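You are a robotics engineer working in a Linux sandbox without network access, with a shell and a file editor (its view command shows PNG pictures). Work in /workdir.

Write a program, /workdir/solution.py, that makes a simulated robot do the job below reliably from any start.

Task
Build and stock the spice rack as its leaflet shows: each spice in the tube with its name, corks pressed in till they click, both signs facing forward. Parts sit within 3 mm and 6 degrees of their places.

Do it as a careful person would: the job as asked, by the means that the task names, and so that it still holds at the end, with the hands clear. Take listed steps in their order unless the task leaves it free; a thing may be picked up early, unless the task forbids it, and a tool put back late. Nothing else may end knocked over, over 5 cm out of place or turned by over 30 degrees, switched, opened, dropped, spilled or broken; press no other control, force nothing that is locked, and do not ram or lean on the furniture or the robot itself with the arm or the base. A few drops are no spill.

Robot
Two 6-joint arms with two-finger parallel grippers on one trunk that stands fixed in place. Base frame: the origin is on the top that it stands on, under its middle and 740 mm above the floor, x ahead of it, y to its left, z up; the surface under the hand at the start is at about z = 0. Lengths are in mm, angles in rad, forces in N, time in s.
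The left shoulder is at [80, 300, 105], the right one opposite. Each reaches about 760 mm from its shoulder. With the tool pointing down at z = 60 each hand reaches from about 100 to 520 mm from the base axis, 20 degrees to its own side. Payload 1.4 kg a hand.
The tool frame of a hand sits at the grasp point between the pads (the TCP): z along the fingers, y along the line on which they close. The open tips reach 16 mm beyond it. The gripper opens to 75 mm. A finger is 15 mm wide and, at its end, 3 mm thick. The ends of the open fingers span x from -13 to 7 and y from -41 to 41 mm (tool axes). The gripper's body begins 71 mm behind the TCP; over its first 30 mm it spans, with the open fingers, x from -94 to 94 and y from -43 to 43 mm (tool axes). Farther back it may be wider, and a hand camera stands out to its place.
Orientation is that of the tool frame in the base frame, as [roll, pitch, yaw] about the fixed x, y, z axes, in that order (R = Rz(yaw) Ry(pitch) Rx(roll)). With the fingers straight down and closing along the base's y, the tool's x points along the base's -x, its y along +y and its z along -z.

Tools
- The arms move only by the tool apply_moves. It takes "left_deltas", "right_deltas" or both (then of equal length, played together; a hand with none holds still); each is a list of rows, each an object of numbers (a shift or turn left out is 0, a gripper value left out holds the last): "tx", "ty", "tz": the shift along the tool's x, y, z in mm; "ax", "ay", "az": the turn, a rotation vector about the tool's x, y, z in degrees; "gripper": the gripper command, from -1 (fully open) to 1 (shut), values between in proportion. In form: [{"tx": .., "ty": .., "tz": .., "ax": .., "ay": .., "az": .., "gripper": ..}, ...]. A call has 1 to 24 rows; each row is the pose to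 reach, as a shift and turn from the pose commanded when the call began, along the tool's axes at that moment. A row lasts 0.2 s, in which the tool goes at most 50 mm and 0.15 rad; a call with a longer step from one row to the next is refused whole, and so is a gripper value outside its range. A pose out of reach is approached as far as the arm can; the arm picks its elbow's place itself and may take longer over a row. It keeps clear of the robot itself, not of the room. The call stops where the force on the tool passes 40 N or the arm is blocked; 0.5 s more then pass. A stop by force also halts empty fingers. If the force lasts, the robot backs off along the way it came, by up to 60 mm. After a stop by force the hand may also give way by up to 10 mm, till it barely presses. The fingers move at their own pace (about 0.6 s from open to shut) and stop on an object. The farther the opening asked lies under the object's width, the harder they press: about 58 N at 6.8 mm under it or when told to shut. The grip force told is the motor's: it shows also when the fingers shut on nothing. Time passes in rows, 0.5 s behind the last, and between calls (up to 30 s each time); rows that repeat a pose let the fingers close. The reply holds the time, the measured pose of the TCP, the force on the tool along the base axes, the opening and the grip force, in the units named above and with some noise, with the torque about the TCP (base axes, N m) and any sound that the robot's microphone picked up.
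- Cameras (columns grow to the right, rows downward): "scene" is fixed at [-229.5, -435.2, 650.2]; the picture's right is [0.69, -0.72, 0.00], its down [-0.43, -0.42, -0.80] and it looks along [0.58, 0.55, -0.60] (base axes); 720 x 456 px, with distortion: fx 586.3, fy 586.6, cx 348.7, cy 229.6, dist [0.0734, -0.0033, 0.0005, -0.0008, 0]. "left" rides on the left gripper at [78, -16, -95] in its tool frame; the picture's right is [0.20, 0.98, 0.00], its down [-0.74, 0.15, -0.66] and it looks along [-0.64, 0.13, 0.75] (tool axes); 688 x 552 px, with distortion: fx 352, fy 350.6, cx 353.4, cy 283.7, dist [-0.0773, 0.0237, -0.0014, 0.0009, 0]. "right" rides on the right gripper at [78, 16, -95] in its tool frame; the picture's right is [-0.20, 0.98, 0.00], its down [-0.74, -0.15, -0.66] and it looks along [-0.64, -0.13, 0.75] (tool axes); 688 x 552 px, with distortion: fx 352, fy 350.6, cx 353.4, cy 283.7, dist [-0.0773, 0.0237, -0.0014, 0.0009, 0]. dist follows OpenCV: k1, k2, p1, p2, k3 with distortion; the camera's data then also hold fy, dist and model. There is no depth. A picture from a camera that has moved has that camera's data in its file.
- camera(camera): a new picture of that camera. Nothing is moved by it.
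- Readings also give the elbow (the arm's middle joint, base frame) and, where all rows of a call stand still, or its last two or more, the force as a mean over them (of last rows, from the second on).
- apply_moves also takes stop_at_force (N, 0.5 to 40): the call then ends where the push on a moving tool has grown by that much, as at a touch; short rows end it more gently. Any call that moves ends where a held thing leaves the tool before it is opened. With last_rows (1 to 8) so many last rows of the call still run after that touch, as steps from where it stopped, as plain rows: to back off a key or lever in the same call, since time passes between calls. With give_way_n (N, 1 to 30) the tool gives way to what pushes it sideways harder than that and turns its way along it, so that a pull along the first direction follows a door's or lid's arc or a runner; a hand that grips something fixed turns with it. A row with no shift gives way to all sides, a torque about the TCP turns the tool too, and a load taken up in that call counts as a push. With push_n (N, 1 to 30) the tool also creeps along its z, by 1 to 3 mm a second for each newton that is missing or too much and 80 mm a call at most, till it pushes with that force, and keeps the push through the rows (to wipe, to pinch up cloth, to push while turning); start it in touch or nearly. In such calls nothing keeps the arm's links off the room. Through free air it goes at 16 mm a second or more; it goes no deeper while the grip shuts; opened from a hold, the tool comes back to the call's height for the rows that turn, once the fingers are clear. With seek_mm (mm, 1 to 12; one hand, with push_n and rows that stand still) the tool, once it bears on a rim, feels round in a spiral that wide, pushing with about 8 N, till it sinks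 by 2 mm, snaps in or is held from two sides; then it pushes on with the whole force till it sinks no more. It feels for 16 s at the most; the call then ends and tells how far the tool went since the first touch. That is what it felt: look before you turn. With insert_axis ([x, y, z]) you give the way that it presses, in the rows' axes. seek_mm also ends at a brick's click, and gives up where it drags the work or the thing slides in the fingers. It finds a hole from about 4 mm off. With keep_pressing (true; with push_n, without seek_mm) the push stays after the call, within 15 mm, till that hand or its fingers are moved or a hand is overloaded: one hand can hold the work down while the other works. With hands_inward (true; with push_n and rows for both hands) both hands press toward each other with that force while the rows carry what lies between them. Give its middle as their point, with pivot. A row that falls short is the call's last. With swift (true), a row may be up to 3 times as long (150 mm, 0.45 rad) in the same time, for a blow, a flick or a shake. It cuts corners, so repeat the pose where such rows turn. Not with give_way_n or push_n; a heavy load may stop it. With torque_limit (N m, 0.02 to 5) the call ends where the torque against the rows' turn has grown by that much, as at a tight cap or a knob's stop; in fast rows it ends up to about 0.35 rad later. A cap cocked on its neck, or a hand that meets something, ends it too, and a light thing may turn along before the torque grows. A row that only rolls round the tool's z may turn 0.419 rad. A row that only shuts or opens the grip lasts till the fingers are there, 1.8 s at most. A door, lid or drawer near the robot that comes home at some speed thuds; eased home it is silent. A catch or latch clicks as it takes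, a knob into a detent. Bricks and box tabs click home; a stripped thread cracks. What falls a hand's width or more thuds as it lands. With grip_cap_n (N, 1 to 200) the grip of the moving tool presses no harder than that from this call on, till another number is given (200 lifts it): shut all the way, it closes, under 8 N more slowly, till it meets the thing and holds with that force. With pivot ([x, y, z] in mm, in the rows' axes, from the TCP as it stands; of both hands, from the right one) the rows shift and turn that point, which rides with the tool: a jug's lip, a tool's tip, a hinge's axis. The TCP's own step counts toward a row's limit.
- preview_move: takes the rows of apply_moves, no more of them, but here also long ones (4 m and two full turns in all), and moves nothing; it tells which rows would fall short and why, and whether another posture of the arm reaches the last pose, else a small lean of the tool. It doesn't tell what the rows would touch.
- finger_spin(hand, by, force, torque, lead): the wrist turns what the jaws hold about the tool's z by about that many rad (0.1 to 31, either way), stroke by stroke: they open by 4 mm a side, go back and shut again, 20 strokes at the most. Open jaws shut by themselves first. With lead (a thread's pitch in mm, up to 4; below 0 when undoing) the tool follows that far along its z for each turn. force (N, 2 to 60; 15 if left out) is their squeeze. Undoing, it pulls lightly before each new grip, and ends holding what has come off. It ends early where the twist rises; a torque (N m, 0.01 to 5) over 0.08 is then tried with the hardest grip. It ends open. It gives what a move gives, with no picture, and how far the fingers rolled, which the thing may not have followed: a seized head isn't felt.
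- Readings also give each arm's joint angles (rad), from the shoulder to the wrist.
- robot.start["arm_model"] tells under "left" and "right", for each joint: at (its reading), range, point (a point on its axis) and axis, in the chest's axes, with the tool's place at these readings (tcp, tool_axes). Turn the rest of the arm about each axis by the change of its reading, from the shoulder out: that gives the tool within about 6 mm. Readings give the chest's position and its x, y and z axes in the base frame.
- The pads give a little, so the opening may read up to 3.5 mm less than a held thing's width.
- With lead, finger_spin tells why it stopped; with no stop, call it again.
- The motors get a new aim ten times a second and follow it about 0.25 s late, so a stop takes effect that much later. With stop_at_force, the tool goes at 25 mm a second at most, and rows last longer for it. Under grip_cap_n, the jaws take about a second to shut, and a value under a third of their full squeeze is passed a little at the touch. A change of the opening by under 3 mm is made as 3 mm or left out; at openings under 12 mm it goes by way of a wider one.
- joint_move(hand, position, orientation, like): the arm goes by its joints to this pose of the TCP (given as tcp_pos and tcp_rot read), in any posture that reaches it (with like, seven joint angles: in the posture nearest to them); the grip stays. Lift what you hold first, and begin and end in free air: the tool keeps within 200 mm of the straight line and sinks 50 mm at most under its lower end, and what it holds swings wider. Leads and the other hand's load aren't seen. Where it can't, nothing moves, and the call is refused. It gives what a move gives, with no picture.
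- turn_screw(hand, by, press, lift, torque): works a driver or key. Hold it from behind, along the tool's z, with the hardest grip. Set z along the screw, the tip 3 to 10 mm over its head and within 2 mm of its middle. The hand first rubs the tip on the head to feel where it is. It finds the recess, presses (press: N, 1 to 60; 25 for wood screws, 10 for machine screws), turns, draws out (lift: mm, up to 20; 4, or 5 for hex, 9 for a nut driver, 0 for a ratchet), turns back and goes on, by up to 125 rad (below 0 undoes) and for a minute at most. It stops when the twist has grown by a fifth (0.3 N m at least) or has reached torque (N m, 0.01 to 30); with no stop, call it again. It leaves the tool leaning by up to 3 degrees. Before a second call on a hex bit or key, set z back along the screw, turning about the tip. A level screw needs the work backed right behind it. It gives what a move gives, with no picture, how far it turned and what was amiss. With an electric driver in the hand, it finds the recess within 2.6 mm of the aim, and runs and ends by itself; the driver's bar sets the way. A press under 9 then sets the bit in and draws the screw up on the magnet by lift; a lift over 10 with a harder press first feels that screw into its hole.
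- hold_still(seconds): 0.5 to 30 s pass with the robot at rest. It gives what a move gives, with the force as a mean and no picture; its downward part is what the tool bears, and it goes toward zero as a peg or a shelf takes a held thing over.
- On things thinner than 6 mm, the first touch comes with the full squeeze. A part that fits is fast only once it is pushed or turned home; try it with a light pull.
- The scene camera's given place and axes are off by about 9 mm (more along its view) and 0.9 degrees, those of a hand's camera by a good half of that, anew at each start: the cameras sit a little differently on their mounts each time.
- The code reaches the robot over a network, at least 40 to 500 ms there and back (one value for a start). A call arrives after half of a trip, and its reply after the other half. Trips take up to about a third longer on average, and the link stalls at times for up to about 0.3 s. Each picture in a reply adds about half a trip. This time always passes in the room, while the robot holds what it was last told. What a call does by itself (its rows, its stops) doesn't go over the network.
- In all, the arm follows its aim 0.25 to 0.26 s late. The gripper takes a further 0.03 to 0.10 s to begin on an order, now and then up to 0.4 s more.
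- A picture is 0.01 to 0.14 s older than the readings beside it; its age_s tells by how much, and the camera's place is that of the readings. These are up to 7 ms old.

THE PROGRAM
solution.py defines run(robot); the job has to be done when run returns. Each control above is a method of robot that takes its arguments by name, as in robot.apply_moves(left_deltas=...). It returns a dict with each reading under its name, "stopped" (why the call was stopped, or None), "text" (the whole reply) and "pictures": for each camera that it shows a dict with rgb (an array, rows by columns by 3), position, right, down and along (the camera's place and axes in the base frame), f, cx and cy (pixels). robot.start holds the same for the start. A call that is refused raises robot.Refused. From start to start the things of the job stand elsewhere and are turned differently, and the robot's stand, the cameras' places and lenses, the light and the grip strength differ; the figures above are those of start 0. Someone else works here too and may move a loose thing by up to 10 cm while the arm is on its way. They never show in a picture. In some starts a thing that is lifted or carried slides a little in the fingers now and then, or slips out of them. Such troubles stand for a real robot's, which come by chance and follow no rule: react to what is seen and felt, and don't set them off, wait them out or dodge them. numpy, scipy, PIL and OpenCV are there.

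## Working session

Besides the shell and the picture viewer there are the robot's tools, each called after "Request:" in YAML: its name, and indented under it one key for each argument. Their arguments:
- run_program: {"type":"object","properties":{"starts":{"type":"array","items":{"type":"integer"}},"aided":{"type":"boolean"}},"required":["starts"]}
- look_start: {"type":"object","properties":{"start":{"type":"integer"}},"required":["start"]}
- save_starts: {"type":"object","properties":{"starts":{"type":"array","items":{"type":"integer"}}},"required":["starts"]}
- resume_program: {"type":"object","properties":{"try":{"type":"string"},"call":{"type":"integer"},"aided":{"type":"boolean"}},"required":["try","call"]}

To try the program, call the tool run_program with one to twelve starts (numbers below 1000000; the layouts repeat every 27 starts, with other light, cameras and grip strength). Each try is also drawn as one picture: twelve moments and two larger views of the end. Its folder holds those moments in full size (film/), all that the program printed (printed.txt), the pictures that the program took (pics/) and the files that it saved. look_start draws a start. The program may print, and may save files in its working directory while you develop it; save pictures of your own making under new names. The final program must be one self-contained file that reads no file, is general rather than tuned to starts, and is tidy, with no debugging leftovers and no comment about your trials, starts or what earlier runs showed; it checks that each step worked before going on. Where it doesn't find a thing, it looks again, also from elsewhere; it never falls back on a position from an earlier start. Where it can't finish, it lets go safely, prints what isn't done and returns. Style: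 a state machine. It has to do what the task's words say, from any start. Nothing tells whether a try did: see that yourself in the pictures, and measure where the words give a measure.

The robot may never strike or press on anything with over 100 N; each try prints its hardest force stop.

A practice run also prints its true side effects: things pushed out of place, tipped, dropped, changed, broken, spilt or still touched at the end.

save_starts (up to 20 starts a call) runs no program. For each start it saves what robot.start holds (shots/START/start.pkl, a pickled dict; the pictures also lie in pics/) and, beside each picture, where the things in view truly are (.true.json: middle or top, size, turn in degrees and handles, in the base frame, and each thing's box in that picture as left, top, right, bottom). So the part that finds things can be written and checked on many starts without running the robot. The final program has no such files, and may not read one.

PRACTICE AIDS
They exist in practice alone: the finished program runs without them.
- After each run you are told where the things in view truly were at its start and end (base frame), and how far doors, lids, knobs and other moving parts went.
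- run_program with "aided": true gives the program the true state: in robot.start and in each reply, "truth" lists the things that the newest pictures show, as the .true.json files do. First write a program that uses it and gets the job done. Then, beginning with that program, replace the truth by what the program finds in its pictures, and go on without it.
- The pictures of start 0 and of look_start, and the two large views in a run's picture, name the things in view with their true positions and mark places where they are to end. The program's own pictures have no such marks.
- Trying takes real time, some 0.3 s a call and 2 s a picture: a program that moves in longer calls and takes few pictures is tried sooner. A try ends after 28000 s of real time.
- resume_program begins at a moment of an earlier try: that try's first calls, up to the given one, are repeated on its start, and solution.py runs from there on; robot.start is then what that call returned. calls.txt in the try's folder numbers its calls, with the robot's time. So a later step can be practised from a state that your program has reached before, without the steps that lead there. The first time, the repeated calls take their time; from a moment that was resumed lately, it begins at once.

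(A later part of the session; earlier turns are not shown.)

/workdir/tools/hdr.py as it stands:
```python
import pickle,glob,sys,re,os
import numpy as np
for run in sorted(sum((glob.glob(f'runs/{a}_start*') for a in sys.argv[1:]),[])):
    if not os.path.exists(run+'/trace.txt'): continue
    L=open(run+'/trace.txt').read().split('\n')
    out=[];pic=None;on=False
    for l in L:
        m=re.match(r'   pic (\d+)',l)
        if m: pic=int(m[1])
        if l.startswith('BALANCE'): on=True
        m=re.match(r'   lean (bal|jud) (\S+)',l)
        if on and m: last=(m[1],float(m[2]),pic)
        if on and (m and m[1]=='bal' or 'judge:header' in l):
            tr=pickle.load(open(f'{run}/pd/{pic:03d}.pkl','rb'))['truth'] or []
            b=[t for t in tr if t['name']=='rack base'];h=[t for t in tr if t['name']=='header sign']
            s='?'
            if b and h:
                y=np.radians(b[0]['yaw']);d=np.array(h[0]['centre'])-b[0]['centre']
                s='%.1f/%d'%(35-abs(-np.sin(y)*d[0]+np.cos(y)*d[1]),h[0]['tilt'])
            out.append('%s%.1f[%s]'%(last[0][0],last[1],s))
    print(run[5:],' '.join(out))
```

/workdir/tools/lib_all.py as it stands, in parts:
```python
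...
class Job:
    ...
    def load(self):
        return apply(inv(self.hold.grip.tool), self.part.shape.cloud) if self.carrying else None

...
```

Request:
run_program:
  starts: [154,181,137,139,140,142,143,145,146,147,150,153]
  aided: true

```text
start 154: the program ran to its end; ended at 2025 s after 633 calls; force stops 0; side effects: none; picture: runs/031_start154/film.png
truly, at the start (base frame, mm): rack base middle [387.0, 83.0, 11.0], turned 82.0 degrees; top rail middle [256.0, 76.0, 6.0], turned -87.0 degrees; rack upright middle [326.0, -95.0, 42.0], turned -96.0 degrees; rack upright middle [320.0, -151.0, 42.0], turned -96.0 degrees; red-labelled tube middle [351.0, 353.0, 53.0], turned -7.0 degrees; long cinnamon bark middle [427.0, 249.0, 45.0], turned -90.0 degrees; blue-labelled tube middle [118.0, 130.0, 53.0], turned 66.0 degrees; vanilla pod bundle middle [337.0, 249.0, 47.0], turned -90.0 degrees; green-labelled tube middle [179.0, 68.0, 53.0], turned 142.0 degrees; lemongrass stalk middle [247.0, 249.0, 47.0], turned -90.0 degrees; header sign middle [396.0, -131.0, 90.0], turned -96.0 degrees; price sign middle [256.0, -116.0, 23.0], turned -96.0 degrees; cork stopper middle [119.0, 56.0, 13.0], turned -20.0 degrees; cork stopper middle [152.0, -69.0, 13.0], turned -133.0 degrees; cork stopper middle [20.0, -95.0, 13.0], turned -89.0 degrees; iron bridge middle [410.0, -315.0, 27.0], turned -90.0 degrees
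truly, at the end (base frame, mm): rack base middle [357.0, 96.0, 11.0], turned -88.0 degrees; top rail middle [358.0, 97.0, 76.0], turned -88.0 degrees; rack upright middle [354.0, 187.0, 46.0], turned -88.0 degrees; rack upright middle [361.0, 7.0, 46.0], turned -88.0 degrees; red-labelled tube middle [355.0, 148.0, 63.0], turned -48.0 degrees; long cinnamon bark middle [355.0, 148.0, 54.0], turned -101.0 degrees; blue-labelled tube middle [358.0, 97.0, 63.0], turned 67.0 degrees; vanilla pod bundle middle [355.0, 97.0, 56.0], turned -118.0 degrees; green-labelled tube middle [359.0, 45.0, 63.0], turned 159.0 degrees; lemongrass stalk middle [357.0, 47.0, 56.0], turned -147.0 degrees; header sign middle [395.0, 97.0, 95.0], turned -88.0 degrees; price sign middle [322.0, 95.0, 28.0], turned -88.0 degrees; cork stopper middle [359.0, 45.0, 117.0], turned 58.0 degrees; cork stopper middle [355.0, 148.0, 117.0], turned -100.0 degrees; cork stopper middle [358.0, 97.0, 117.0], turned -162.0 degrees; napkin middle [128.0, 517.0, 17.0], its own corners [[145.0, 559.0, 1.0], [205.0, 531.0, 13.0], [173.0, 482.0, 10.0], [17.0, 543.0, 1.0]], 30% lying open
left upright: in place
right upright: in place
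top rail: in place
red tube: in place
blue tube: in place
green tube: in place
cinnamon: in place
vanilla: in place
lemongrass: in place
cork of the red tube: in place
cork of the blue tube: in place
cork of the green tube: in place
price sign: in place
header sign: in place
The spice rack is built and stocked.

start 181: the program ran to its end; ended at 2257 s after 630 calls; force stops 0; side effects: none; picture: runs/031_start181/film.png
truly, at the start (base frame, mm): rack base middle [387.0, 83.0, 11.0], turned 82.0 degrees; top rail middle [256.0, 76.0, 6.0], turned -87.0 degrees; rack upright middle [326.0, -95.0, 42.0], turned -96.0 degrees; rack upright middle [320.0, -151.0, 42.0], turned -96.0 degrees; red-labelled tube middle [351.0, 353.0, 53.0], turned -7.0 degrees; long cinnamon bark middle [427.0, 249.0, 45.0], turned -90.0 degrees; blue-labelled tube middle [118.0, 130.0, 53.0], turned 66.0 degrees; vanilla pod bundle middle [337.0, 249.0, 47.0], turned -90.0 degrees; green-labelled tube middle [179.0, 68.0, 53.0], turned 142.0 degrees; lemongrass stalk middle [247.0, 249.0, 47.0], turned -90.0 degrees; header sign middle [396.0, -131.0, 90.0], turned -96.0 degrees; price sign middle [256.0, -116.0, 23.0], turned -96.0 degrees; cork stopper middle [119.0, 56.0, 13.0], turned -20.0 degrees; cork stopper middle [152.0, -69.0, 13.0], turned -133.0 degrees; cork stopper middle [20.0, -95.0, 13.0], turned -89.0 degrees; iron bridge middle [410.0, -315.0, 27.0], turned -90.0 degrees
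truly, at the end (base frame, mm): rack base middle [363.0, 82.0, 11.0], turned -88.0 degrees; top rail middle [364.0, 83.0, 76.0], turned -88.0 degrees; rack upright middle [361.0, 173.0, 46.0], turned -88.0 degrees; rack upright middle [367.0, -7.0, 46.0], turned -88.0 degrees; red-labelled tube middle [362.0, 135.0, 63.0], turned -50.0 degrees; long cinnamon bark middle [363.0, 136.0, 54.0], turned -102.0 degrees; blue-labelled tube middle [364.0, 83.0, 63.0], turned 68.0 degrees; vanilla pod bundle middle [365.0, 82.0, 56.0], turned -114.0 degrees; green-labelled tube middle [365.0, 31.0, 63.0], turned 159.0 degrees; lemongrass stalk middle [363.0, 33.0, 56.0], turned -147.0 degrees; header sign middle [401.0, 84.0, 95.0], turned -88.0 degrees; price sign middle [329.0, 80.0, 28.0], turned -88.0 degrees; cork stopper middle [365.0, 31.0, 117.0], turned 42.0 degrees; cork stopper middle [362.0, 135.0, 117.0], turned -99.0 degrees; cork stopper middle [364.0, 83.0, 117.0], turned 165.0 degrees; napkin middle [128.0, 517.0, 17.0], its own corners [[145.0, 559.0, 1.0], [205.0, 531.0, 13.0], [173.0, 482.0, 10.0], [17.0, 543.0, 1.0]], 30% lying open
left upright: in place
right upright: in place
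top rail: in place
red tube: in place
blue tube: in place
green tube: in place
cinnamon: in place
vanilla: in place
lemongrass: in place
cork of the red tube: in place
cork of the blue tube: in place
cork of the green tube: in place
price sign: in place
header sign: in place
The spice rack is built and stocked.

start 137: the program ran to its end; ended at 2076 s after 633 calls; force stops 0; side effects: none; picture: runs/031_start137/film.png
truly, at the start (base frame, mm): rack base middle [398.0, 189.0, 11.0], turned -75.0 degrees; top rail middle [238.0, 64.0, 6.0], turned -95.0 degrees; rack upright middle [374.0, 1.0, 42.0], turned -87.0 degrees; rack upright middle [377.0, -55.0, 42.0], turned -87.0 degrees; red-labelled tube middle [261.0, 277.0, 53.0], turned -27.0 degrees; long cinnamon bark middle [427.0, 349.0, 45.0], turned -90.0 degrees; blue-labelled tube middle [458.0, 455.0, 53.0], turned -74.0 degrees; vanilla pod bundle middle [337.0, 349.0, 47.0], turned -90.0 degrees; green-labelled tube middle [167.0, 316.0, 53.0], turned 1.0 degrees; lemongrass stalk middle [247.0, 349.0, 47.0], turned -90.0 degrees; header sign middle [450.0, -24.0, 90.0], turned -87.0 degrees; price sign middle [309.0, -30.0, 23.0], turned -87.0 degrees; cork stopper middle [139.0, -160.0, 13.0], turned 161.0 degrees; cork stopper middle [357.0, -184.0, 13.0], turned 97.0 degrees; cork stopper middle [120.0, 145.0, 13.0], turned 175.0 degrees; burr spindle middle [465.0, -250.0, 64.0], turned -90.0 degrees
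truly, at the end (base frame, mm): rack base middle [398.0, 189.0, 11.0], turned -75.0 degrees; top rail middle [398.0, 189.0, 76.0], turned -75.0 degrees; rack upright middle [374.0, 276.0, 46.0], turned -75.0 degrees; rack upright middle [421.0, 102.0, 46.0], turned -75.0 degrees; red-labelled tube middle [384.0, 239.0, 63.0], turned -55.0 degrees; long cinnamon bark middle [383.0, 239.0, 54.0], turned -105.0 degrees; blue-labelled tube middle [398.0, 189.0, 63.0], turned -104.0 degrees; vanilla pod bundle middle [397.0, 188.0, 56.0], turned -120.0 degrees; green-labelled tube middle [411.0, 139.0, 63.0], turned -102.0 degrees; lemongrass stalk middle [408.0, 140.0, 56.0], turned -162.0 degrees; header sign middle [433.0, 198.0, 95.0], turned -75.0 degrees; price sign middle [364.0, 180.0, 28.0], turned -75.0 degrees; cork stopper middle [398.0, 189.0, 117.0], turned -138.0 degrees; cork stopper middle [384.0, 239.0, 117.0], turned 82.0 degrees; cork stopper middle [411.0, 139.0, 117.0], turned 161.0 degrees; filling stand middle [337.0, 380.0, 9.0], turned -90.0 degrees
left upright: in place
right upright: in place
top rail: in place
red tube: in place
blue tube: in place
green tube: in place
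cinnamon: in place
vanilla: in place
lemongrass: in place
REACH: the cork of the red tube isn't where it was
cork of the red tube: found
cork of the blue tube: in place
cork of the green tube: in place
cork of the red tube: in place
price sign: in place
header sign: in place
The spice rack is built and stocked.

start 139: the program ran to its end; ended at 1994 s after 599 calls; force stops 0; side effects: none; picture: runs/031_start139/film.png
truly, at the start (base frame, mm): rack base middle [417.0, 84.0, 11.0], turned -84.0 degrees; top rail middle [190.0, 159.0, 6.0], turned 0.0 degrees; rack upright middle [377.0, -107.0, 42.0], turned -90.0 degrees; rack upright middle [377.0, -163.0, 42.0], turned -90.0 degrees; red-labelled tube middle [164.0, 298.0, 53.0], turned 64.0 degrees; long cinnamon bark middle [428.0, 266.0, 45.0], turned -95.0 degrees; blue-labelled tube middle [433.0, 325.0, 58.0], turned -95.0 degrees; vanilla pod bundle middle [338.0, 273.0, 47.0], turned -95.0 degrees; green-labelled tube middle [239.0, 15.0, 53.0], turned 129.0 degrees; lemongrass stalk middle [248.0, 281.0, 47.0], turned -95.0 degrees; header sign middle [451.0, -135.0, 90.0], turned -90.0 degrees; price sign middle [310.0, -135.0, 23.0], turned -90.0 degrees; cork stopper middle [121.0, -72.0, 13.0], turned 176.0 degrees; cork stopper middle [139.0, 0.0, 13.0], turned 156.0 degrees; cork stopper middle [313.0, 28.0, 13.0], turned -71.0 degrees; iron bridge middle [410.0, -315.0, 27.0], turned -90.0 degrees
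truly, at the end (base frame, mm): rack base middle [418.0, 83.0, 11.0], turned -84.0 degrees; top rail middle [419.0, 84.0, 76.0], turned -84.0 degrees; rack upright middle [409.0, 173.0, 46.0], turned -84.0 degrees; rack upright middle [427.0, -6.0, 46.0], turned -84.0 degrees; red-labelled tube middle [413.0, 136.0, 63.0], turned -4.0 degrees; long cinnamon bark middle [413.0, 137.0, 54.0], turned -114.0 degrees; blue-labelled tube middle [417.0, 84.0, 63.0], turned -129.0 degrees; vanilla pod bundle middle [416.0, 86.0, 56.0], turned -115.0 degrees; green-labelled tube middle [424.0, 32.0, 63.0], turned 150.0 degrees; lemongrass stalk middle [421.0, 33.0, 56.0], turned -174.0 degrees; header sign middle [455.0, 88.0, 95.0], turned -84.0 degrees; price sign middle [383.0, 80.0, 28.0], turned -85.0 degrees; cork stopper middle [424.0, 32.0, 117.0], turned 105.0 degrees; cork stopper middle [413.0, 136.0, 117.0], turned -154.0 degrees; cork stopper middle [417.0, 84.0, 117.0], turned -64.0 degrees; napkin middle [128.0, 517.0, 17.0], its own corners [[145.0, 559.0, 1.0], [205.0, 531.0, 13.0], [173.0, 482.0, 10.0], [17.0, 543.0, 1.0]], 30% lying open
left upright: in place
right upright: in place
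top rail: in place
red tube: in place
blue tube: in place
green tube: in place
cinnamon: in place
vanilla: in place
lemongrass: in place
cork of the red tube: in place
cork of the blue tube: in place
cork of the green tube: in place
price sign: in place
header sign: in place
The spice rack is built and stocked.

start 140: the program ran to its end; ended at 1894 s after 595 calls; force stops 0; side effects: none; picture: runs/031_start140/film.png
truly, at the start (base frame, mm): rack base middle [338.0, 380.0, 11.0], turned -91.0 degrees; top rail middle [232.0, 340.0, 6.0], turned 80.0 degrees; rack upright middle [377.0, 193.0, 42.0], turned -90.0 degrees; rack upright middle [377.0, 137.0, 42.0], turned -90.0 degrees; red-labelled tube middle [95.0, 509.0, 53.0], turned -3.0 degrees; long cinnamon bark middle [427.0, 549.0, 45.0], turned -90.0 degrees; blue-labelled tube middle [397.0, 661.0, 53.0], turned 9.0 degrees; vanilla pod bundle middle [337.0, 549.0, 47.0], turned -90.0 degrees; green-labelled tube middle [312.0, 660.0, 53.0], turned 62.0 degrees; lemongrass stalk middle [247.0, 549.0, 47.0], turned -90.0 degrees; header sign middle [451.0, 165.0, 90.0], turned -90.0 degrees; cork stopper middle [186.0, 127.0, 13.0], turned -146.0 degrees; cork stopper middle [147.0, 444.0, 13.0], turned -149.0 degrees; cork stopper middle [208.0, 16.0, 13.0], turned -16.0 degrees; steel crank middle [367.0, -381.0, 9.0], turned -90.0 degrees; walnut mill box middle [402.0, -210.0, 67.0], turned -90.0 degrees
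truly, at the end (base frame, mm): rack base middle [339.0, 380.0, 11.0], turned -91.0 degrees; top rail middle [339.0, 380.0, 76.0], turned 89.0 degrees; rack upright middle [336.0, 290.0, 46.0], turned -91.0 degrees; rack upright middle [341.0, 470.0, 46.0], turned -91.0 degrees; red-labelled tube middle [341.0, 432.0, 63.0], turned -77.0 degrees; long cinnamon bark middle [340.0, 431.0, 54.0], turned -77.0 degrees; blue-labelled tube middle [339.0, 379.0, 63.0], turned -22.0 degrees; vanilla pod bundle middle [334.0, 378.0, 56.0], turned -119.0 degrees; green-labelled tube middle [338.0, 327.0, 63.0], turned 2.0 degrees; lemongrass stalk middle [335.0, 326.0, 56.0], turned -136.0 degrees; header sign middle [375.0, 379.0, 95.0], turned -91.0 degrees; price sign middle [303.0, 381.0, 28.0], turned -92.0 degrees; cork stopper middle [339.0, 379.0, 117.0], turned -58.0 degrees; cork stopper middle [341.0, 432.0, 117.0], turned -104.0 degrees; cork stopper middle [338.0, 327.0, 117.0], turned 103.0 degrees; filling stand middle [337.0, 580.0, 9.0], turned -90.0 degrees
left upright: in place
right upright: in place
top rail: in place
red tube: in place
blue tube: in place
green tube: in place
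cinnamon: in place
vanilla: in place
lemongrass: in place
cork of the red tube: in place
cork of the blue tube: in place
cork of the green tube: in place
price sign: in place
header sign: in place
The spice rack is built and stocked.

start 142: the program ran to its end; ended at 2063 s after 635 calls; force stops 0; side effects: none; picture: runs/031_start142/film.png
truly, at the start (base frame, mm): rack base middle [371.0, 58.0, 11.0], turned -87.0 degrees; top rail middle [245.0, 56.0, 6.0], turned -92.0 degrees; rack upright middle [349.0, -125.0, 42.0], turned -84.0 degrees; rack upright middle [355.0, -181.0, 42.0], turned -84.0 degrees; red-labelled tube middle [180.0, 321.0, 53.0], turned -113.0 degrees; long cinnamon bark middle [438.0, 244.0, 45.0], turned -89.0 degrees; blue-labelled tube middle [436.0, 304.0, 58.0], turned -89.0 degrees; vanilla pod bundle middle [348.0, 241.0, 47.0], turned -89.0 degrees; green-labelled tube middle [353.0, 363.0, 53.0], turned -53.0 degrees; lemongrass stalk middle [258.0, 239.0, 47.0], turned -89.0 degrees; header sign middle [425.0, -145.0, 90.0], turned -84.0 degrees; price sign middle [286.0, -160.0, 23.0], turned -84.0 degrees; cork stopper middle [492.0, -188.0, 13.0], turned 93.0 degrees; cork stopper middle [148.0, 139.0, 13.0], turned 58.0 degrees; cork stopper middle [152.0, -31.0, 13.0], turned 57.0 degrees; iron bridge middle [410.0, -315.0, 27.0], turned -90.0 degrees
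truly, at the end (base frame, mm): rack base middle [372.0, 58.0, 11.0], turned -87.0 degrees; top rail middle [373.0, 58.0, 76.0], turned -87.0 degrees; rack upright middle [367.0, 148.0, 46.0], turned -87.0 degrees; rack upright middle [377.0, -32.0, 46.0], turned -87.0 degrees; red-labelled tube middle [369.0, 110.0, 63.0], turned 174.0 degrees; long cinnamon bark middle [369.0, 111.0, 54.0], turned -102.0 degrees; blue-labelled tube middle [372.0, 58.0, 63.0], turned -129.0 degrees; vanilla pod bundle middle [371.0, 58.0, 56.0], turned -115.0 degrees; green-labelled tube middle [375.0, 7.0, 63.0], turned -110.0 degrees; lemongrass stalk middle [373.0, 6.0, 56.0], turned -145.0 degrees; header sign middle [409.0, 59.0, 95.0], turned -87.0 degrees; price sign middle [337.0, 55.0, 28.0], turned -86.0 degrees; cork stopper middle [375.0, 6.0, 117.0], turned 127.0 degrees; cork stopper middle [372.0, 58.0, 117.0], turned 22.0 degrees; cork stopper middle [369.0, 110.0, 117.0], turned 91.0 degrees; napkin middle [128.0, 517.0, 17.0], its own corners [[145.0, 559.0, 1.0], [205.0, 531.0, 13.0], [173.0, 482.0, 10.0], [17.0, 543.0, 1.0]], 30% lying open
cork of the green tube: found
left upright: in place
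right upright: in place
top rail: in place
red tube: in place
blue tube: in place
green tube: in place
cinnamon: in place
vanilla: in place
lemongrass: in place
cork of the red tube: in place
cork of the blue tube: in place
cork of the green tube: in place
price sign: in place
header sign: in place
The spice rack is built and stocked.

start 143: the program ran to its end; ended at 1991 s after 599 calls; force stops 0; side effects: none; picture: runs/031_start143/film.png
truly, at the start (base frame, mm): rack base middle [407.0, 84.0, 11.0], turned -100.0 degrees; top rail middle [191.0, 137.0, 6.0], turned -11.0 degrees; rack upright middle [277.0, -109.0, 42.0], turned -88.0 degrees; rack upright middle [279.0, -165.0, 42.0], turned -88.0 degrees; red-labelled tube middle [337.0, 309.0, 58.0], turned -90.0 degrees; long cinnamon bark middle [427.0, 249.0, 45.0], turned -90.0 degrees; blue-labelled tube middle [269.0, 363.0, 53.0], turned 112.0 degrees; vanilla pod bundle middle [337.0, 249.0, 47.0], turned -90.0 degrees; green-labelled tube middle [386.0, 361.0, 53.0], turned 57.0 degrees; lemongrass stalk middle [247.0, 249.0, 47.0], turned -90.0 degrees; header sign middle [352.0, -135.0, 90.0], turned -88.0 degrees; price sign middle [211.0, -139.0, 23.0], turned -88.0 degrees; cork stopper middle [212.0, -15.0, 13.0], turned 6.0 degrees; cork stopper middle [128.0, 7.0, 13.0], turned -119.0 degrees; cork stopper middle [296.0, -15.0, 13.0], turned -58.0 degrees; iron bridge middle [410.0, -315.0, 27.0], turned -90.0 degrees
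truly, at the end (base frame, mm): rack base middle [407.0, 84.0, 11.0], turned -100.0 degrees; top rail middle [406.0, 85.0, 76.0], turned -100.0 degrees; rack upright middle [423.0, 173.0, 46.0], turned -100.0 degrees; rack upright middle [391.0, -4.0, 46.0], turned -100.0 degrees; red-labelled tube middle [415.0, 135.0, 63.0], turned -115.0 degrees; long cinnamon bark middle [415.0, 136.0, 54.0], turned -115.0 degrees; blue-labelled tube middle [406.0, 84.0, 63.0], turned 55.0 degrees; vanilla pod bundle middle [405.0, 85.0, 56.0], turned -100.0 degrees; green-labelled tube middle [397.0, 33.0, 63.0], turned 4.0 degrees; lemongrass stalk middle [394.0, 35.0, 56.0], turned -143.0 degrees; header sign middle [443.0, 78.0, 95.0], turned -100.0 degrees; price sign middle [372.0, 90.0, 28.0], turned -100.0 degrees; cork stopper middle [415.0, 135.0, 117.0], turned -5.0 degrees; cork stopper middle [406.0, 84.0, 117.0], turned -81.0 degrees; cork stopper middle [397.0, 33.0, 117.0], turned -38.0 degrees; napkin middle [128.0, 517.0, 17.0], its own corners [[145.0, 559.0, 1.0], [205.0, 531.0, 13.0], [173.0, 482.0, 10.0], [17.0, 543.0, 1.0]], 30% lying open
left upright: in place
right upright: in place
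top rail: in place
red tube: in place
blue tube: in place
green tube: in place
cinnamon: in place
vanilla: in place
lemongrass: in place
REACH: the cork of the red tube has been moved
cork of the green tube: in place
cork of the red tube: found
cork of the blue tube: not found
cork of the blue tube: found
cork of the blue tube: in place
cork of the red tube: in place
price sign: in place
header sign: in place
The spice rack is built and stocked.

start 145: the program ran to its end; ended at 1822 s after 590 calls; force stops 0; side effects: none; picture: runs/031_start145/film.png
truly, at the start (base frame, mm): rack base middle [398.0, 195.0, 11.0], turned -97.0 degrees; top rail middle [188.0, 112.0, 6.0], turned -7.0 degrees; rack upright middle [316.0, 14.0, 42.0], turned -87.0 degrees; rack upright middle [319.0, -42.0, 42.0], turned -87.0 degrees; red-labelled tube middle [172.0, 372.0, 53.0], turned -43.0 degrees; long cinnamon bark middle [427.0, 349.0, 45.0], turned -90.0 degrees; vanilla pod bundle middle [337.0, 349.0, 47.0], turned -90.0 degrees; green-labelled tube middle [162.0, 297.0, 53.0], turned -148.0 degrees; lemongrass stalk middle [247.0, 349.0, 47.0], turned -90.0 degrees; header sign middle [392.0, -10.0, 90.0], turned -87.0 degrees; price sign middle [251.0, -18.0, 23.0], turned -87.0 degrees; cork stopper middle [466.0, -19.0, 13.0], turned 123.0 degrees; cork stopper middle [273.0, 270.0, 13.0], turned 114.0 degrees; cork stopper middle [183.0, -48.0, 13.0], turned -69.0 degrees; burr spindle middle [465.0, -250.0, 64.0], turned -90.0 degrees; iron bridge middle [410.0, -215.0, 27.0], turned -90.0 degrees
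truly, at the end (base frame, mm): rack base middle [397.0, 195.0, 11.0], turned -97.0 degrees; top rail middle [397.0, 195.0, 76.0], turned -97.0 degrees; rack upright middle [386.0, 105.0, 46.0], turned -97.0 degrees; rack upright middle [408.0, 284.0, 46.0], turned -97.0 degrees; red-labelled tube middle [403.0, 246.0, 63.0], turned -124.0 degrees; long cinnamon bark middle [402.0, 245.0, 54.0], turned -97.0 degrees; blue-labelled tube middle [397.0, 195.0, 63.0], turned -22.0 degrees; vanilla pod bundle middle [395.0, 196.0, 56.0], turned -127.0 degrees; green-labelled tube middle [390.0, 144.0, 63.0], turned 100.0 degrees; lemongrass stalk middle [387.0, 144.0, 56.0], turned -158.0 degrees; header sign middle [434.0, 192.0, 95.0], turned -97.0 degrees; price sign middle [363.0, 199.0, 28.0], turned -97.0 degrees; cork stopper middle [390.0, 144.0, 117.0], turned 147.0 degrees; cork stopper middle [397.0, 195.0, 117.0], turned 33.0 degrees; cork stopper middle [403.0, 246.0, 117.0], turned 0.0 degrees; napkin middle [128.0, 617.0, 17.0], its own corners [[145.0, 659.0, 1.0], [205.0, 631.0, 13.0], [173.0, 582.0, 10.0], [17.0, 643.0, 1.0]], 30% lying open
cork of the green tube: found
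left upright: in place
right upright: in place
top rail: in place
red tube: in place
blue tube: in place
GRASP: the right arm didn't get through: it fell short
green tube: in place
cinnamon: in place
vanilla: in place
lemongrass: in place
cork of the red tube: in place
cork of the blue tube: in place
cork of the green tube: in place
price sign: in place
header sign: in place
The spice rack is built and stocked.

start 146: the program ran to its end; ended at 1545 s after 517 calls; force stops 0; side effects: none; picture: runs/031_start146/film.png
truly, at the start (base frame, mm): rack base middle [415.0, 267.0, 11.0], turned -94.0 degrees; top rail middle [287.0, 293.0, 6.0], turned -88.0 degrees; rack upright middle [361.0, 93.0, 42.0], turned -89.0 degrees; rack upright middle [362.0, 37.0, 42.0], turned -89.0 degrees; red-labelled tube middle [503.0, 556.0, 53.0], turned -6.0 degrees; long cinnamon bark middle [427.0, 449.0, 45.0], turned -90.0 degrees; blue-labelled tube middle [109.0, 491.0, 53.0], turned -167.0 degrees; vanilla pod bundle middle [337.0, 449.0, 47.0], turned -90.0 degrees; green-labelled tube middle [221.0, 364.0, 53.0], turned 92.0 degrees; lemongrass stalk middle [247.0, 449.0, 47.0], turned -90.0 degrees; header sign middle [435.0, 67.0, 90.0], turned -89.0 degrees; price sign middle [294.0, 64.0, 23.0], turned -89.0 degrees; cork stopper middle [222.0, 28.0, 13.0], turned -83.0 degrees; cork stopper middle [110.0, -22.0, 13.0], turned -31.0 degrees; cork stopper middle [206.0, 209.0, 13.0], turned 18.0 degrees; walnut mill box middle [402.0, -310.0, 67.0], turned -90.0 degrees
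truly, at the end (base frame, mm): rack base middle [415.0, 267.0, 11.0], turned -94.0 degrees; top rail middle [416.0, 267.0, 76.0], turned 86.0 degrees; rack upright middle [408.0, 177.0, 46.0], turned -95.0 degrees; rack upright middle [422.0, 357.0, 46.0], turned -95.0 degrees; red-labelled tube middle [420.0, 319.0, 63.0], turned -26.0 degrees; long cinnamon bark middle [419.0, 319.0, 54.0], turned -109.0 degrees; blue-labelled tube middle [416.0, 267.0, 63.0], turned 83.0 degrees; vanilla pod bundle middle [414.0, 267.0, 56.0], turned -125.0 degrees; green-labelled tube middle [412.0, 215.0, 63.0], turned 28.0 degrees; lemongrass stalk middle [409.0, 215.0, 56.0], turned -139.0 degrees; header sign middle [452.0, 265.0, 95.0], turned -94.0 degrees; price sign middle [380.0, 270.0, 28.0], turned -94.0 degrees; cork stopper middle [412.0, 215.0, 117.0], turned -87.0 degrees; cork stopper middle [416.0, 267.0, 117.0], turned 54.0 degrees; cork stopper middle [420.0, 319.0, 117.0], turned -2.0 degrees; filling stand middle [337.0, 480.0, 9.0], turned -90.0 degrees
left upright: in place
right upright: in place
top rail: in place
red tube: in place
blue tube: in place
green tube: in place
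cinnamon: in place
vanilla: in place
lemongrass: in place
cork of the red tube: in place
cork of the blue tube: in place
cork of the green tube: in place
price sign: in place
header sign: in place
The spice rack is built and stocked.

start 147: the program ran to its end; ended at 1888 s after 558 calls; force stops 0; side effects: none; picture: runs/031_start147/film.png
truly, at the start (base frame, mm): rack base middle [384.0, 72.0, 11.0], turned -92.0 degrees; top rail middle [251.0, 81.0, 6.0], turned -86.0 degrees; rack upright middle [332.0, -103.0, 42.0], turned -101.0 degrees; rack upright middle [321.0, -157.0, 42.0], turned -101.0 degrees; red-labelled tube middle [275.0, 364.0, 53.0], turned 173.0 degrees; long cinnamon bark middle [417.0, 238.0, 45.0], turned -92.0 degrees; blue-labelled tube middle [119.0, 164.0, 53.0], turned 117.0 degrees; vanilla pod bundle middle [327.0, 241.0, 47.0], turned -92.0 degrees; green-labelled tube middle [181.0, 145.0, 53.0], turned -138.0 degrees; lemongrass stalk middle [237.0, 244.0, 47.0], turned -92.0 degrees; header sign middle [399.0, -145.0, 90.0], turned -101.0 degrees; price sign middle [261.0, -117.0, 23.0], turned -101.0 degrees; cork stopper middle [178.0, -89.0, 13.0], turned -26.0 degrees; cork stopper middle [153.0, 39.0, 13.0], turned -115.0 degrees; cork stopper middle [169.0, -178.0, 13.0], turned -7.0 degrees; iron bridge middle [410.0, -315.0, 27.0], turned -90.0 degrees
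truly, at the end (base frame, mm): rack base middle [384.0, 72.0, 11.0], turned -91.0 degrees; top rail middle [383.0, 73.0, 76.0], turned -91.0 degrees; rack upright middle [386.0, 162.0, 46.0], turned -91.0 degrees; rack upright middle [381.0, -18.0, 46.0], turned -91.0 degrees; red-labelled tube middle [384.0, 124.0, 63.0], turned 111.0 degrees; long cinnamon bark middle [381.0, 127.0, 54.0], turned -130.0 degrees; blue-labelled tube middle [383.0, 73.0, 63.0], turned 114.0 degrees; vanilla pod bundle middle [382.0, 71.0, 56.0], turned -108.0 degrees; green-labelled tube middle [382.0, 20.0, 63.0], turned -170.0 degrees; lemongrass stalk middle [381.0, 21.0, 56.0], turned -151.0 degrees; header sign middle [420.0, 71.0, 95.0], turned -91.0 degrees; price sign middle [349.0, 72.0, 28.0], turned -91.0 degrees; cork stopper middle [383.0, 73.0, 117.0], turned -12.0 degrees; cork stopper middle [384.0, 124.0, 117.0], turned -83.0 degrees; cork stopper middle [382.0, 20.0, 117.0], turned 21.0 degrees; napkin middle [128.0, 517.0, 17.0], its own corners [[145.0, 559.0, 1.0], [205.0, 531.0, 13.0], [173.0, 482.0, 10.0], [17.0, 543.0, 1.0]], 30% lying open
left upright: in place
right upright: in place
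top rail: in place
red tube: in place
blue tube: in place
green tube: in place
cinnamon: in place
vanilla: in place
lemongrass: in place
cork of the red tube: in place
cork of the blue tube: in place
cork of the green tube: in place
price sign: in place
header sign: in place
The spice rack is built and stocked.

start 150: the program ran to its end; ended at 1718 s after 558 calls; force stops 0; side effects: none; picture: runs/031_start150/film.png
truly, at the start (base frame, mm): rack base middle [370.0, 62.0, 11.0], turned -88.0 degrees; top rail middle [156.0, 48.0, 6.0], turned -94.0 degrees; rack upright middle [377.0, -107.0, 42.0], turned -90.0 degrees; rack upright middle [377.0, -163.0, 42.0], turned -90.0 degrees; red-labelled tube middle [229.0, 60.0, 53.0], turned -91.0 degrees; long cinnamon bark middle [376.0, 233.0, 45.0], turned -91.0 degrees; blue-labelled tube middle [469.0, 37.0, 53.0], turned 54.0 degrees; vanilla pod bundle middle [286.0, 234.0, 47.0], turned -91.0 degrees; green-labelled tube middle [450.0, 267.0, 53.0], turned 1.0 degrees; lemongrass stalk middle [197.0, 234.0, 47.0], turned -91.0 degrees; header sign middle [451.0, -135.0, 90.0], turned -90.0 degrees; price sign middle [310.0, -135.0, 23.0], turned -90.0 degrees; cork stopper middle [209.0, -124.0, 13.0], turned 26.0 degrees; cork stopper middle [280.0, -23.0, 13.0], turned 168.0 degrees; cork stopper middle [195.0, -257.0, 13.0], turned 19.0 degrees; iron bridge middle [410.0, -315.0, 27.0], turned -90.0 degrees
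truly, at the end (base frame, mm): rack base middle [370.0, 61.0, 11.0], turned -88.0 degrees; top rail middle [369.0, 62.0, 76.0], turned -87.0 degrees; rack upright middle [365.0, 151.0, 46.0], turned -88.0 degrees; rack upright middle [373.0, -29.0, 46.0], turned -87.0 degrees; red-labelled tube middle [367.0, 113.0, 63.0], turned -59.0 degrees; long cinnamon bark middle [367.0, 113.0, 54.0], turned -102.0 degrees; blue-labelled tube middle [369.0, 62.0, 63.0], turned 32.0 degrees; vanilla pod bundle middle [369.0, 63.0, 56.0], turned -117.0 degrees; green-labelled tube middle [371.0, 10.0, 63.0], turned -40.0 degrees; lemongrass stalk middle [370.0, 12.0, 56.0], turned -146.0 degrees; header sign middle [406.0, 62.0, 95.0], turned -88.0 degrees; price sign middle [335.0, 59.0, 28.0], turned -87.0 degrees; cork stopper middle [371.0, 10.0, 117.0], turned 44.0 degrees; cork stopper middle [367.0, 113.0, 117.0], turned -175.0 degrees; cork stopper middle [369.0, 62.0, 117.0], turned 68.0 degrees; napkin middle [128.0, 517.0, 17.0], its own corners [[145.0, 559.0, 1.0], [205.0, 531.0, 13.0], [173.0, 482.0, 10.0], [17.0, 543.0, 1.0]], 30% lying open
left upright: in place
right upright: in place
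top rail: in place
red tube: in place
blue tube: in place
green tube: in place
cinnamon: in place
vanilla: in place
lemongrass: in place
cork of the red tube: in place
cork of the blue tube: in place
cork of the green tube: in place
price sign: in place
header sign: in place
The spice rack is built and stocked.

start 153: the program ran to its end; ended at 1975 s after 607 calls; force stops 0; side effects: none; picture: runs/031_start153/film.png
truly, at the start (base frame, mm): rack base middle [393.0, 361.0, 11.0], turned -93.0 degrees; top rail middle [284.0, 376.0, 6.0], turned -88.0 degrees; rack upright middle [371.0, 187.0, 42.0], turned -95.0 degrees; rack upright middle [366.0, 131.0, 42.0], turned -95.0 degrees; red-labelled tube middle [147.0, 425.0, 53.0], turned -5.0 degrees; long cinnamon bark middle [427.0, 549.0, 45.0], turned -90.0 degrees; blue-labelled tube middle [203.0, 438.0, 53.0], turned 170.0 degrees; vanilla pod bundle middle [337.0, 549.0, 47.0], turned -90.0 degrees; green-labelled tube middle [83.0, 597.0, 53.0], turned -119.0 degrees; lemongrass stalk middle [247.0, 549.0, 47.0], turned -90.0 degrees; header sign middle [442.0, 153.0, 90.0], turned -95.0 degrees; price sign middle [302.0, 165.0, 23.0], turned -95.0 degrees; cork stopper middle [217.0, 103.0, 13.0], turned -101.0 degrees; cork stopper middle [164.0, 555.0, 13.0], turned -160.0 degrees; cork stopper middle [206.0, 280.0, 13.0], turned 160.0 degrees; steel crank middle [367.0, -381.0, 9.0], turned -90.0 degrees
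truly, at the end (base frame, mm): rack base middle [393.0, 361.0, 11.0], turned -92.0 degrees; top rail middle [392.0, 361.0, 76.0], turned 88.0 degrees; rack upright middle [396.0, 451.0, 46.0], turned -92.0 degrees; rack upright middle [389.0, 271.0, 46.0], turned -92.0 degrees; red-labelled tube middle [395.0, 413.0, 63.0], turned 9.0 degrees; long cinnamon bark middle [393.0, 411.0, 54.0], turned -104.0 degrees; blue-labelled tube middle [393.0, 361.0, 63.0], turned 109.0 degrees; vanilla pod bundle middle [388.0, 358.0, 56.0], turned -123.0 degrees; green-labelled tube middle [391.0, 309.0, 63.0], turned 149.0 degrees; lemongrass stalk middle [388.0, 308.0, 56.0], turned -149.0 degrees; header sign middle [426.0, 359.0, 95.0], turned -92.0 degrees; price sign middle [359.0, 362.0, 28.0], turned -92.0 degrees; cork stopper middle [393.0, 361.0, 117.0], turned 92.0 degrees; cork stopper middle [391.0, 309.0, 117.0], turned 78.0 degrees; cork stopper middle [395.0, 413.0, 117.0], turned 172.0 degrees; filling stand middle [337.0, 580.0, 9.0], turned -90.0 degrees
cork of the green tube: found
left upright: in place
right upright: in place
top rail: in place
red tube: in place
blue tube: in place
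green tube: in place
cinnamon: in place
vanilla: in place
lemongrass: in place
cork of the red tube: in place
cork of the blue tube: in place
cork of the green tube: in place
price sign: in place
header sign: in place
The spice rack is built and stocked.
```

```bash
cd /workdir; python tools/hdr.py 031 | sed 's/ j[-0-9.]*\[[^]]*\]//g'; cat > tools/sp.py <<'EOF'
import pickle,glob,sys,re,os
import numpy as np
N={'long cinnamon bark':(-52,'c'),'vanilla pod bundle':(0,'v'),'lemongrass stalk':(52,'l')}
for run in sorted(sum((glob.glob(f'runs/{a}_start*') for a in sys.argv[1:]),[])):
    fs=sorted(glob.glob(run+'/pd/*.pkl'),key=lambda f:int(os.path.basename(f)[:-4]));H={k:[] for k in N}
    for f in fs:
        tr=pickle.load(open(f,'rb'))['truth'] or []
        b=[t for t in tr if t['name']=='rack base']
        if not b: continue
        y=np.radians(b[0]['yaw']);R=np.array([[np.cos(y),np.sin(y)],[-np.sin(y),np.cos(y)]])
        for t in tr:
            if t['name'] in N:
                d=R@(np.array(t['centre'])-b[0]['centre'])[:2]-[N[t['name']][0],0]
                if np.hypot(*d)<12 and t['centre'][2]<60: H[t['name']].append('%.0f,%.0f/%d'%(*d,t.get('tilt',0)))
    print(run[5:],' | '.join('%s %s>%s'%(N[k][1],v[0],v[-1]) for k,v in H.items() if v))
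EOF
python tools/sp.py 030 031; ls start0 start0/pics; python -c "
import json;d=json.load(open('/workdir/start0/pics/000_scene.json'));print(str(d)[:600])"
```

```text
031_start137 b-2.7[-2.1/1] b-3.3[-2.1/2] b-3.0[-2.1/2] b-3.7[-2.6/2] b-3.3[-2.4/2] b-4.6[-3.6/3] b-3.5[-2.6/2] b-3.2[-2.4/2] b-2.2[-1.1/1]
031_start139 b-3.3[-3.2/2] b-4.8[-4.3/3] b-2.6[-3.3/2] b-3.2[-3.3/2] b-2.7[-2.3/2] b-1.9[-2.3/2]
031_start140 b-2.7[-2.0/1] b-2.4[-1.0/1]
031_start142 b-4.2[-4.1/3] b-4.0[-4.1/2] b-3.1[-2.0/2] b-4.4[-4.1/3] b-3.2[-3.0/2] b-2.2[-2.0/1]
031_start143 b-2.4[-1.5/1]
031_start145 b-2.1[-2.1/1]
031_start146 b-4.5[-5.0/3] b-1.6[-2.0/1]
031_start147 b-3.2[-2.0/2] b-1.8[-1.0/1]
031_start150 b2.6[3.0/2] b-1.8[-1.0/1]
031_start153 b-2.7[-1.0/1] b-3.1[-1.0/1] b-2.8[-1.0/1] b-3.9[-2.0/1] b-2.8[-1.0/1] b-4.1[-2.0/1] b-5.6[-4.0/3] b-1.2[-0.0/0]
031_start154 b-2.7[-3.0/2] b-2.8[-3.0/2] b-2.5[-3.0/1]
031_start181 b-4.4[-5.1/3] b-2.5[-3.0/2]
030_start125 c -0,-0/0>-0,-0/0 | v -2,1/0>-2,1/0 | l -0,-2/0>-1,-1/0
030_start127 c 2,-1/0>2,-1/0 | v 1,0/0>1,0/0 | l 3,-2/0>3,-1/0
030_start128 c 1,-1/0>1,-1/0 | v 3,-2/0>3,-2/0 | l 1,-3/0>1,-4/0
030_start130 c 1,-1/0>1,-1/0 | v 1,-1/0>-0,-2/0 | l -0,-4/0>-0,-5/0
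030_start132 c 1,-0/0>-0,-0/0 | v -0,-2/0>-1,-2/0 | l -2,-1/0>-2,-2/0
030_start134 c -1,1/0>-2,1/0 | v 1,0/0>0,0/0 | l -2,0/0>-1,-1/0
030_start135 c 3,2/0>3,2/0 | v 2,1/0>2,-0/0 | l -1,-1/0>-1,-1/0
030_start136 c 0,1/0>-0,-0/0 | v -1,-2/0>-3,-3/0 | l -1,0/0>-1,-1/0
030_start138 c 0,-0/0>0,-0/0 | v 1,0/0>1,0/0 | l 1,-3/0>1,-3/0
030_start141 c 0,-1/0>-0,-0/0 | v 0,0/0>-0,1/0 | l 1,-2/0>1,-2/0
030_start148 c -1,-2/0>-1,-2/0 | v 0,-1/0>-1,-2/0 | l -2,-0/0>-2,-1/0
030_start149 c -1,-1/0>-1,0/0 | v 1,-1/0>1,-1/0 | l -1,-2/0>-1,-2/0
031_start137 c -0,-2/0>-0,-2/0 | v 1,-0/0>1,-1/0 | l -2,-3/0>-2,-3/0
031_start139 c -1,3/0>-2,1/0 | v -1,-1/0>-3,-2/0 | l -2,-1/0>-2,-2/0
031_start140 c 1,1/0>1,0/0 | v 2,-4/0>2,-5/0 | l 2,-2/0>2,-3/0
031_start142 c -1,1/0>-1,-0/0 | v 1,-1/0>-0,-1/0 | l -0,-2/0>-0,-2/0
031_start143 c -1,-1/0>-1,-1/0 | v -1,-2/0>-1,-2/0 | l -1,-4/0>-1,-4/0
031_start145 c 2,-1/0>2,-1/0 | v 0,-2/0>-1,-2/0 | l -1,-3/1>-0,-4/0
031_start146 c -0,0/0>-0,0/0 | v -1,-1/0>0,-1/0 | l -1,-2/0>0,-2/0
031_start147 c -2,-4/0>-3,-4/0 | v 1,-3/0>1,-2/0 | l -2,-1/0>-1,-2/0
031_start150 c 1,-0/0>-0,-1/0 | v -1,0/0>-2,-1/0 | l -1,-1/0>-3,-2/0
031_start153 c 1,-1/0>2,-2/0 | v 2,-4/0>3,-5/0 | l 1,-3/0>1,-3/0
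031_start154 c -0,-0/0>-0,-0/0 | v -0,-2/0>-1,-2/0 | l -2,-2/0>-3,-2/0
031_start181 c -2,1/0>-2,2/0 | v 0,1/0>0,2/0 | l -2,-2/0>-3,-2/0
start0:
pics

start0/pics:
000_left.json
000_left.png
000_right.json
000_right.png
000_scene.json
000_scene.png
{'position': [-229.5, -435.2, 650.2], 'right': [0.6934, -0.7206, 0.0], 'down': [-0.4325, -0.4162, -0.7998], 'along': [0.5763, 0.5546, -0.6002], 'f': 586.3, 'cx': 348.7, 'cy': 229.6, 'fy': 586.6, 'dist': [0.0734, -0.0033, 0.0005, -0.0008, 0], 'model': 'radial', 'age_s': 0.113}
```

View /workdir/start0/pics/000_scene.png

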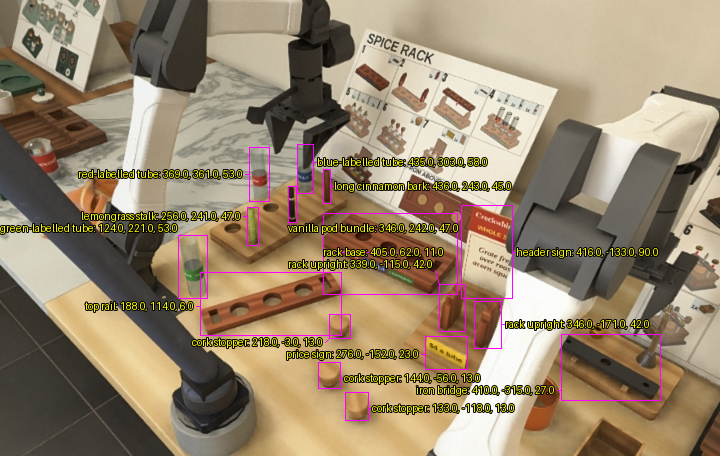

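```bash
cd /workdir; ls shots | head -3; python - <<'EOF'
import json,glob
f=sorted(glob.glob('shots/0/pics/*scene.true.json'))[0]
d=json.load(open(f))
for t in (d if isinstance(d,list) else d.get('things',d)):
    if any(k in t['name'] for k in('vanilla','tube','lemongrass','cinnamon','base')): print(str(t)[:420])
EOF
awk '/plan (vanilla|lemongrass)/{on=1} /plan cork/{exit} on' runs/031_start140/trace.txt | cut -c1-120
```

```text
0
1
10
{'name': 'rack base', 'centre': [405.0, 62.0, 11.0], 'size': [216.0, 92.0, 22.0], 'yaw': -81.0, 'tilt': 0, 'foot_top_z': [0.0, 22.0], 'box': [323, 213, 457, 294]}
{'name': 'red-labelled tube', 'centre': [369.0, 361.0, 53.0], 'size': [28.0, 28.0, 105.0], 'yaw': 61.0, 'tilt': 0, 'foot_top_z': [0.0, 105.0], 'box': [249, 147, 269, 201]}
{'name': 'long cinnamon bark', 'centre': [436.0, 243.0, 45.0], 'size': [12.0, 12.0, 80.0], 'yaw': -89.0, 'tilt': 0, 'foot_top_z': [5.0, 85.0], 'box': [323, 169, 330, 203]}
{'name': 'blue-labelled tube', 'centre': [435.0, 303.0, 58.0], 'size': [28.0, 28.0, 105.0], 'yaw': -89.0, 'tilt': 0, 'foot_top_z': [5.0, 110.0], 'box': [297, 144, 313, 193]}
{'name': 'vanilla pod bundle', 'centre': [346.0, 242.0, 47.0], 'size': [12.0, 12.0, 84.0], 'yaw': -89.0, 'tilt': 0, 'foot_top_z': [5.0, 89.0], 'box': [288, 186, 296, 222]}
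{'name': 'green-labelled tube', 'centre': [124.0, 221.0, 53.0], 'size': [28.0, 28.0, 105.0], 'yaw': -127.0, 'tilt': 0, 'foot_top_z': [0.0, 105.0], 'box': [178, 235, 207, 298]}
{'name': 'lemongrass stalk', 'centre': [256.0, 241.0, 47.0], 'size': [12.0, 12.0, 84.0], 'yaw': -89.0, 'tilt': 0, 'foot_top_z': [5.0, 89.0], 'box': [247, 207, 258, 245]}
   plan vanilla l20(0.1,0.1) cpu88
REACH #319 t981 r862 vanilla [337.2 552.3   2.5]
   pic 322
    spot         sup 0.58 n 111 [0.1 1.1 0.  0.3 0.4 0. ] w2.5
GRASP #322 t985 r865 vanilla
   pic 326
    spot         sup 0.63 n 113 [-0.3  0.8  0.3  0.3  0.3  0. ] w1.5
   gap 10.4
   pic 331
    look_at_grip sup 0.64 n  92 [-0.6  0.6 -0.4 -0.2  0.1  0.1] w2.5
CARRY #331 t1004 r873 vanilla
AIM #332 t1008 r875 vanilla 0
   pic 333
    look_at_grip sup 0.66 n  92 [-0.1  0.   0.2  0.  -0.1 -0. ] w2.5
    locate_holder sup 0.78 n 287 [ 0.6 -0.4  0.4  0.1  0.5 -0.2] w2.5
    tube_sway    sup 0.70 n  67 [ 0.   0.1  0.  -0.5 -0.1  0. ] w0.5
   sway [1.  0.2 0. ]
   pic 337
    look_at_grip sup 0.65 n  93 [ 0.   0.   0.   0.1  0.  -0.1] w2.5
    locate_holder sup 0.79 n 305 [ 0.3 -0.4  0.3  0.1  0.6 -0.1] w2.5
    tube_sway    sup 0.73 n  69 [ 0.1  0.1  0.  -0.4 -0.1  0. ] w0.5
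   sway [0.9 0.2 0. ]
   sink 54.0 True [-0.2  0.6 54.3 -0.1 -0.1  0.1] [0. 0.]
   sink 0 True [-0.8  0.4  0.6 -0.1 -0.1  0.1] [0. 0.]
   pic 347
    look_at_grip sup 0.64 n  40 [ 0.  -0.1 -0.2  0.   0.1 -0. ] w2.5
    locate_holder sup 0.77 n 410 [ 0.3  0.   0.4  0.   0.8 -0.1] w2.5
    tube_sway    sup 0.69 n  78 [ 0.   0.3  0.  -0.3 -0.1  0. ] w0.5
   sway [0.8 0.2 0. ]
   pressed [-1.2 -0.4  0.6 -0.2 -0.2  0.2]
RELEASE #347 t1074 r912 vanilla
CHECK #349 t1078 r913 vanilla
   pic 350
    locate_holder sup 0.76 n 400 [0.7 0.4 0.7 0.  0.7 0.1] w2.5
    judge:vanilla sup 0.56 n  38 [ 0.2 -1.1 -0.2  2.4  1.1  0. ] w3
   plan lemongrass l20(0.1,0.1) cpu91
REACH #350 t1078 r914 lemongrass [246.9 552.7   3. ]
   pic 353
    spot         sup 0.70 n  67 [0.7 1.5 1.2 0.3 0.4 0. ] w2.5
GRASP #353 t1082 r917 lemongrass
   pic 357
    spot         sup 0.75 n  67 [-0.7  1.3  0.3  0.1  0.2  0. ] w1.5
   gap 10.4
   pic 362
    look_at_grip sup 0.77 n  55 [ 0.   0.4  0.1  0.  -0.1 -0. ] w2.5
CARRY #362 t1101 r924 lemongrass
AIM #363 t1105 r926 lemongrass 0
   pic 364
    look_at_grip sup 0.87 n  55 [-0.1  0.1 -0.2  0.1 -0.1 -0. ] w2.5
    locate_holder sup 0.80 n 359 [ 0.8 -0.5  0.4 -0.   0.6  0.1] w2.5
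    tube_sway    sup 0.74 n  71 [ 0.1  0.   0.  -0.4  0.1  0. ] w0.5
   sway [ 0.8 -0.3 -0. ]
   pic 366
    look_at_grip sup 0.88 n  54 [ 0.1  0.  -0.3 -0.  -0.   0. ] w2.5
    locate_holder sup 0.79 n 383 [ 0.9 -0.8  0.4  0.   0.6 -0. ] w2.5
    tube_sway    sup 0.71 n  72 [ 0.1  0.   0.  -0.4  0.1  0. ] w0.5
   sway [ 0.8 -0.3 -0. ]
   sink 54.0 True [-0.7 -0.3 52.7 -0.1  0.2  0.2] [0. 0.]
   sink 0 True [ 0.8 -0.2 -0.9 -0.  -0.  -0. ] [0. 0.]
   pic 377
    look_at_grip sup 0.72 n  24 [ -7.7  -0.1 -16.1   0.1   3.3  -0. ] w12
    locate_holder sup 0.74 n 464 [ 0.6 -0.3  0.5 -0.   0.8  0. ] w2.5
    tube_sway    sup 0.73 n  80 [ 0.3  0.2  0.  -0.2  0.   0. ] w0.5
   sway [ 0.6 -0.4  0. ]
   pressed [-2.5 -1.1 -0.4 -0.   3.2 -0.1]
RELEASE #377 t1166 r957 lemongrass
CHECK #379 t1169 r958 lemongrass
   pic 380
    locate_holder sup 0.75 n 460 [ 0.9  0.5  0.5 -0.   0.6  0.1] w2.5
    judge:lemongrass sup 0.45 n  32 [ 1.3 -0.  -0.   0.3 -0.1  0. ] w3
```

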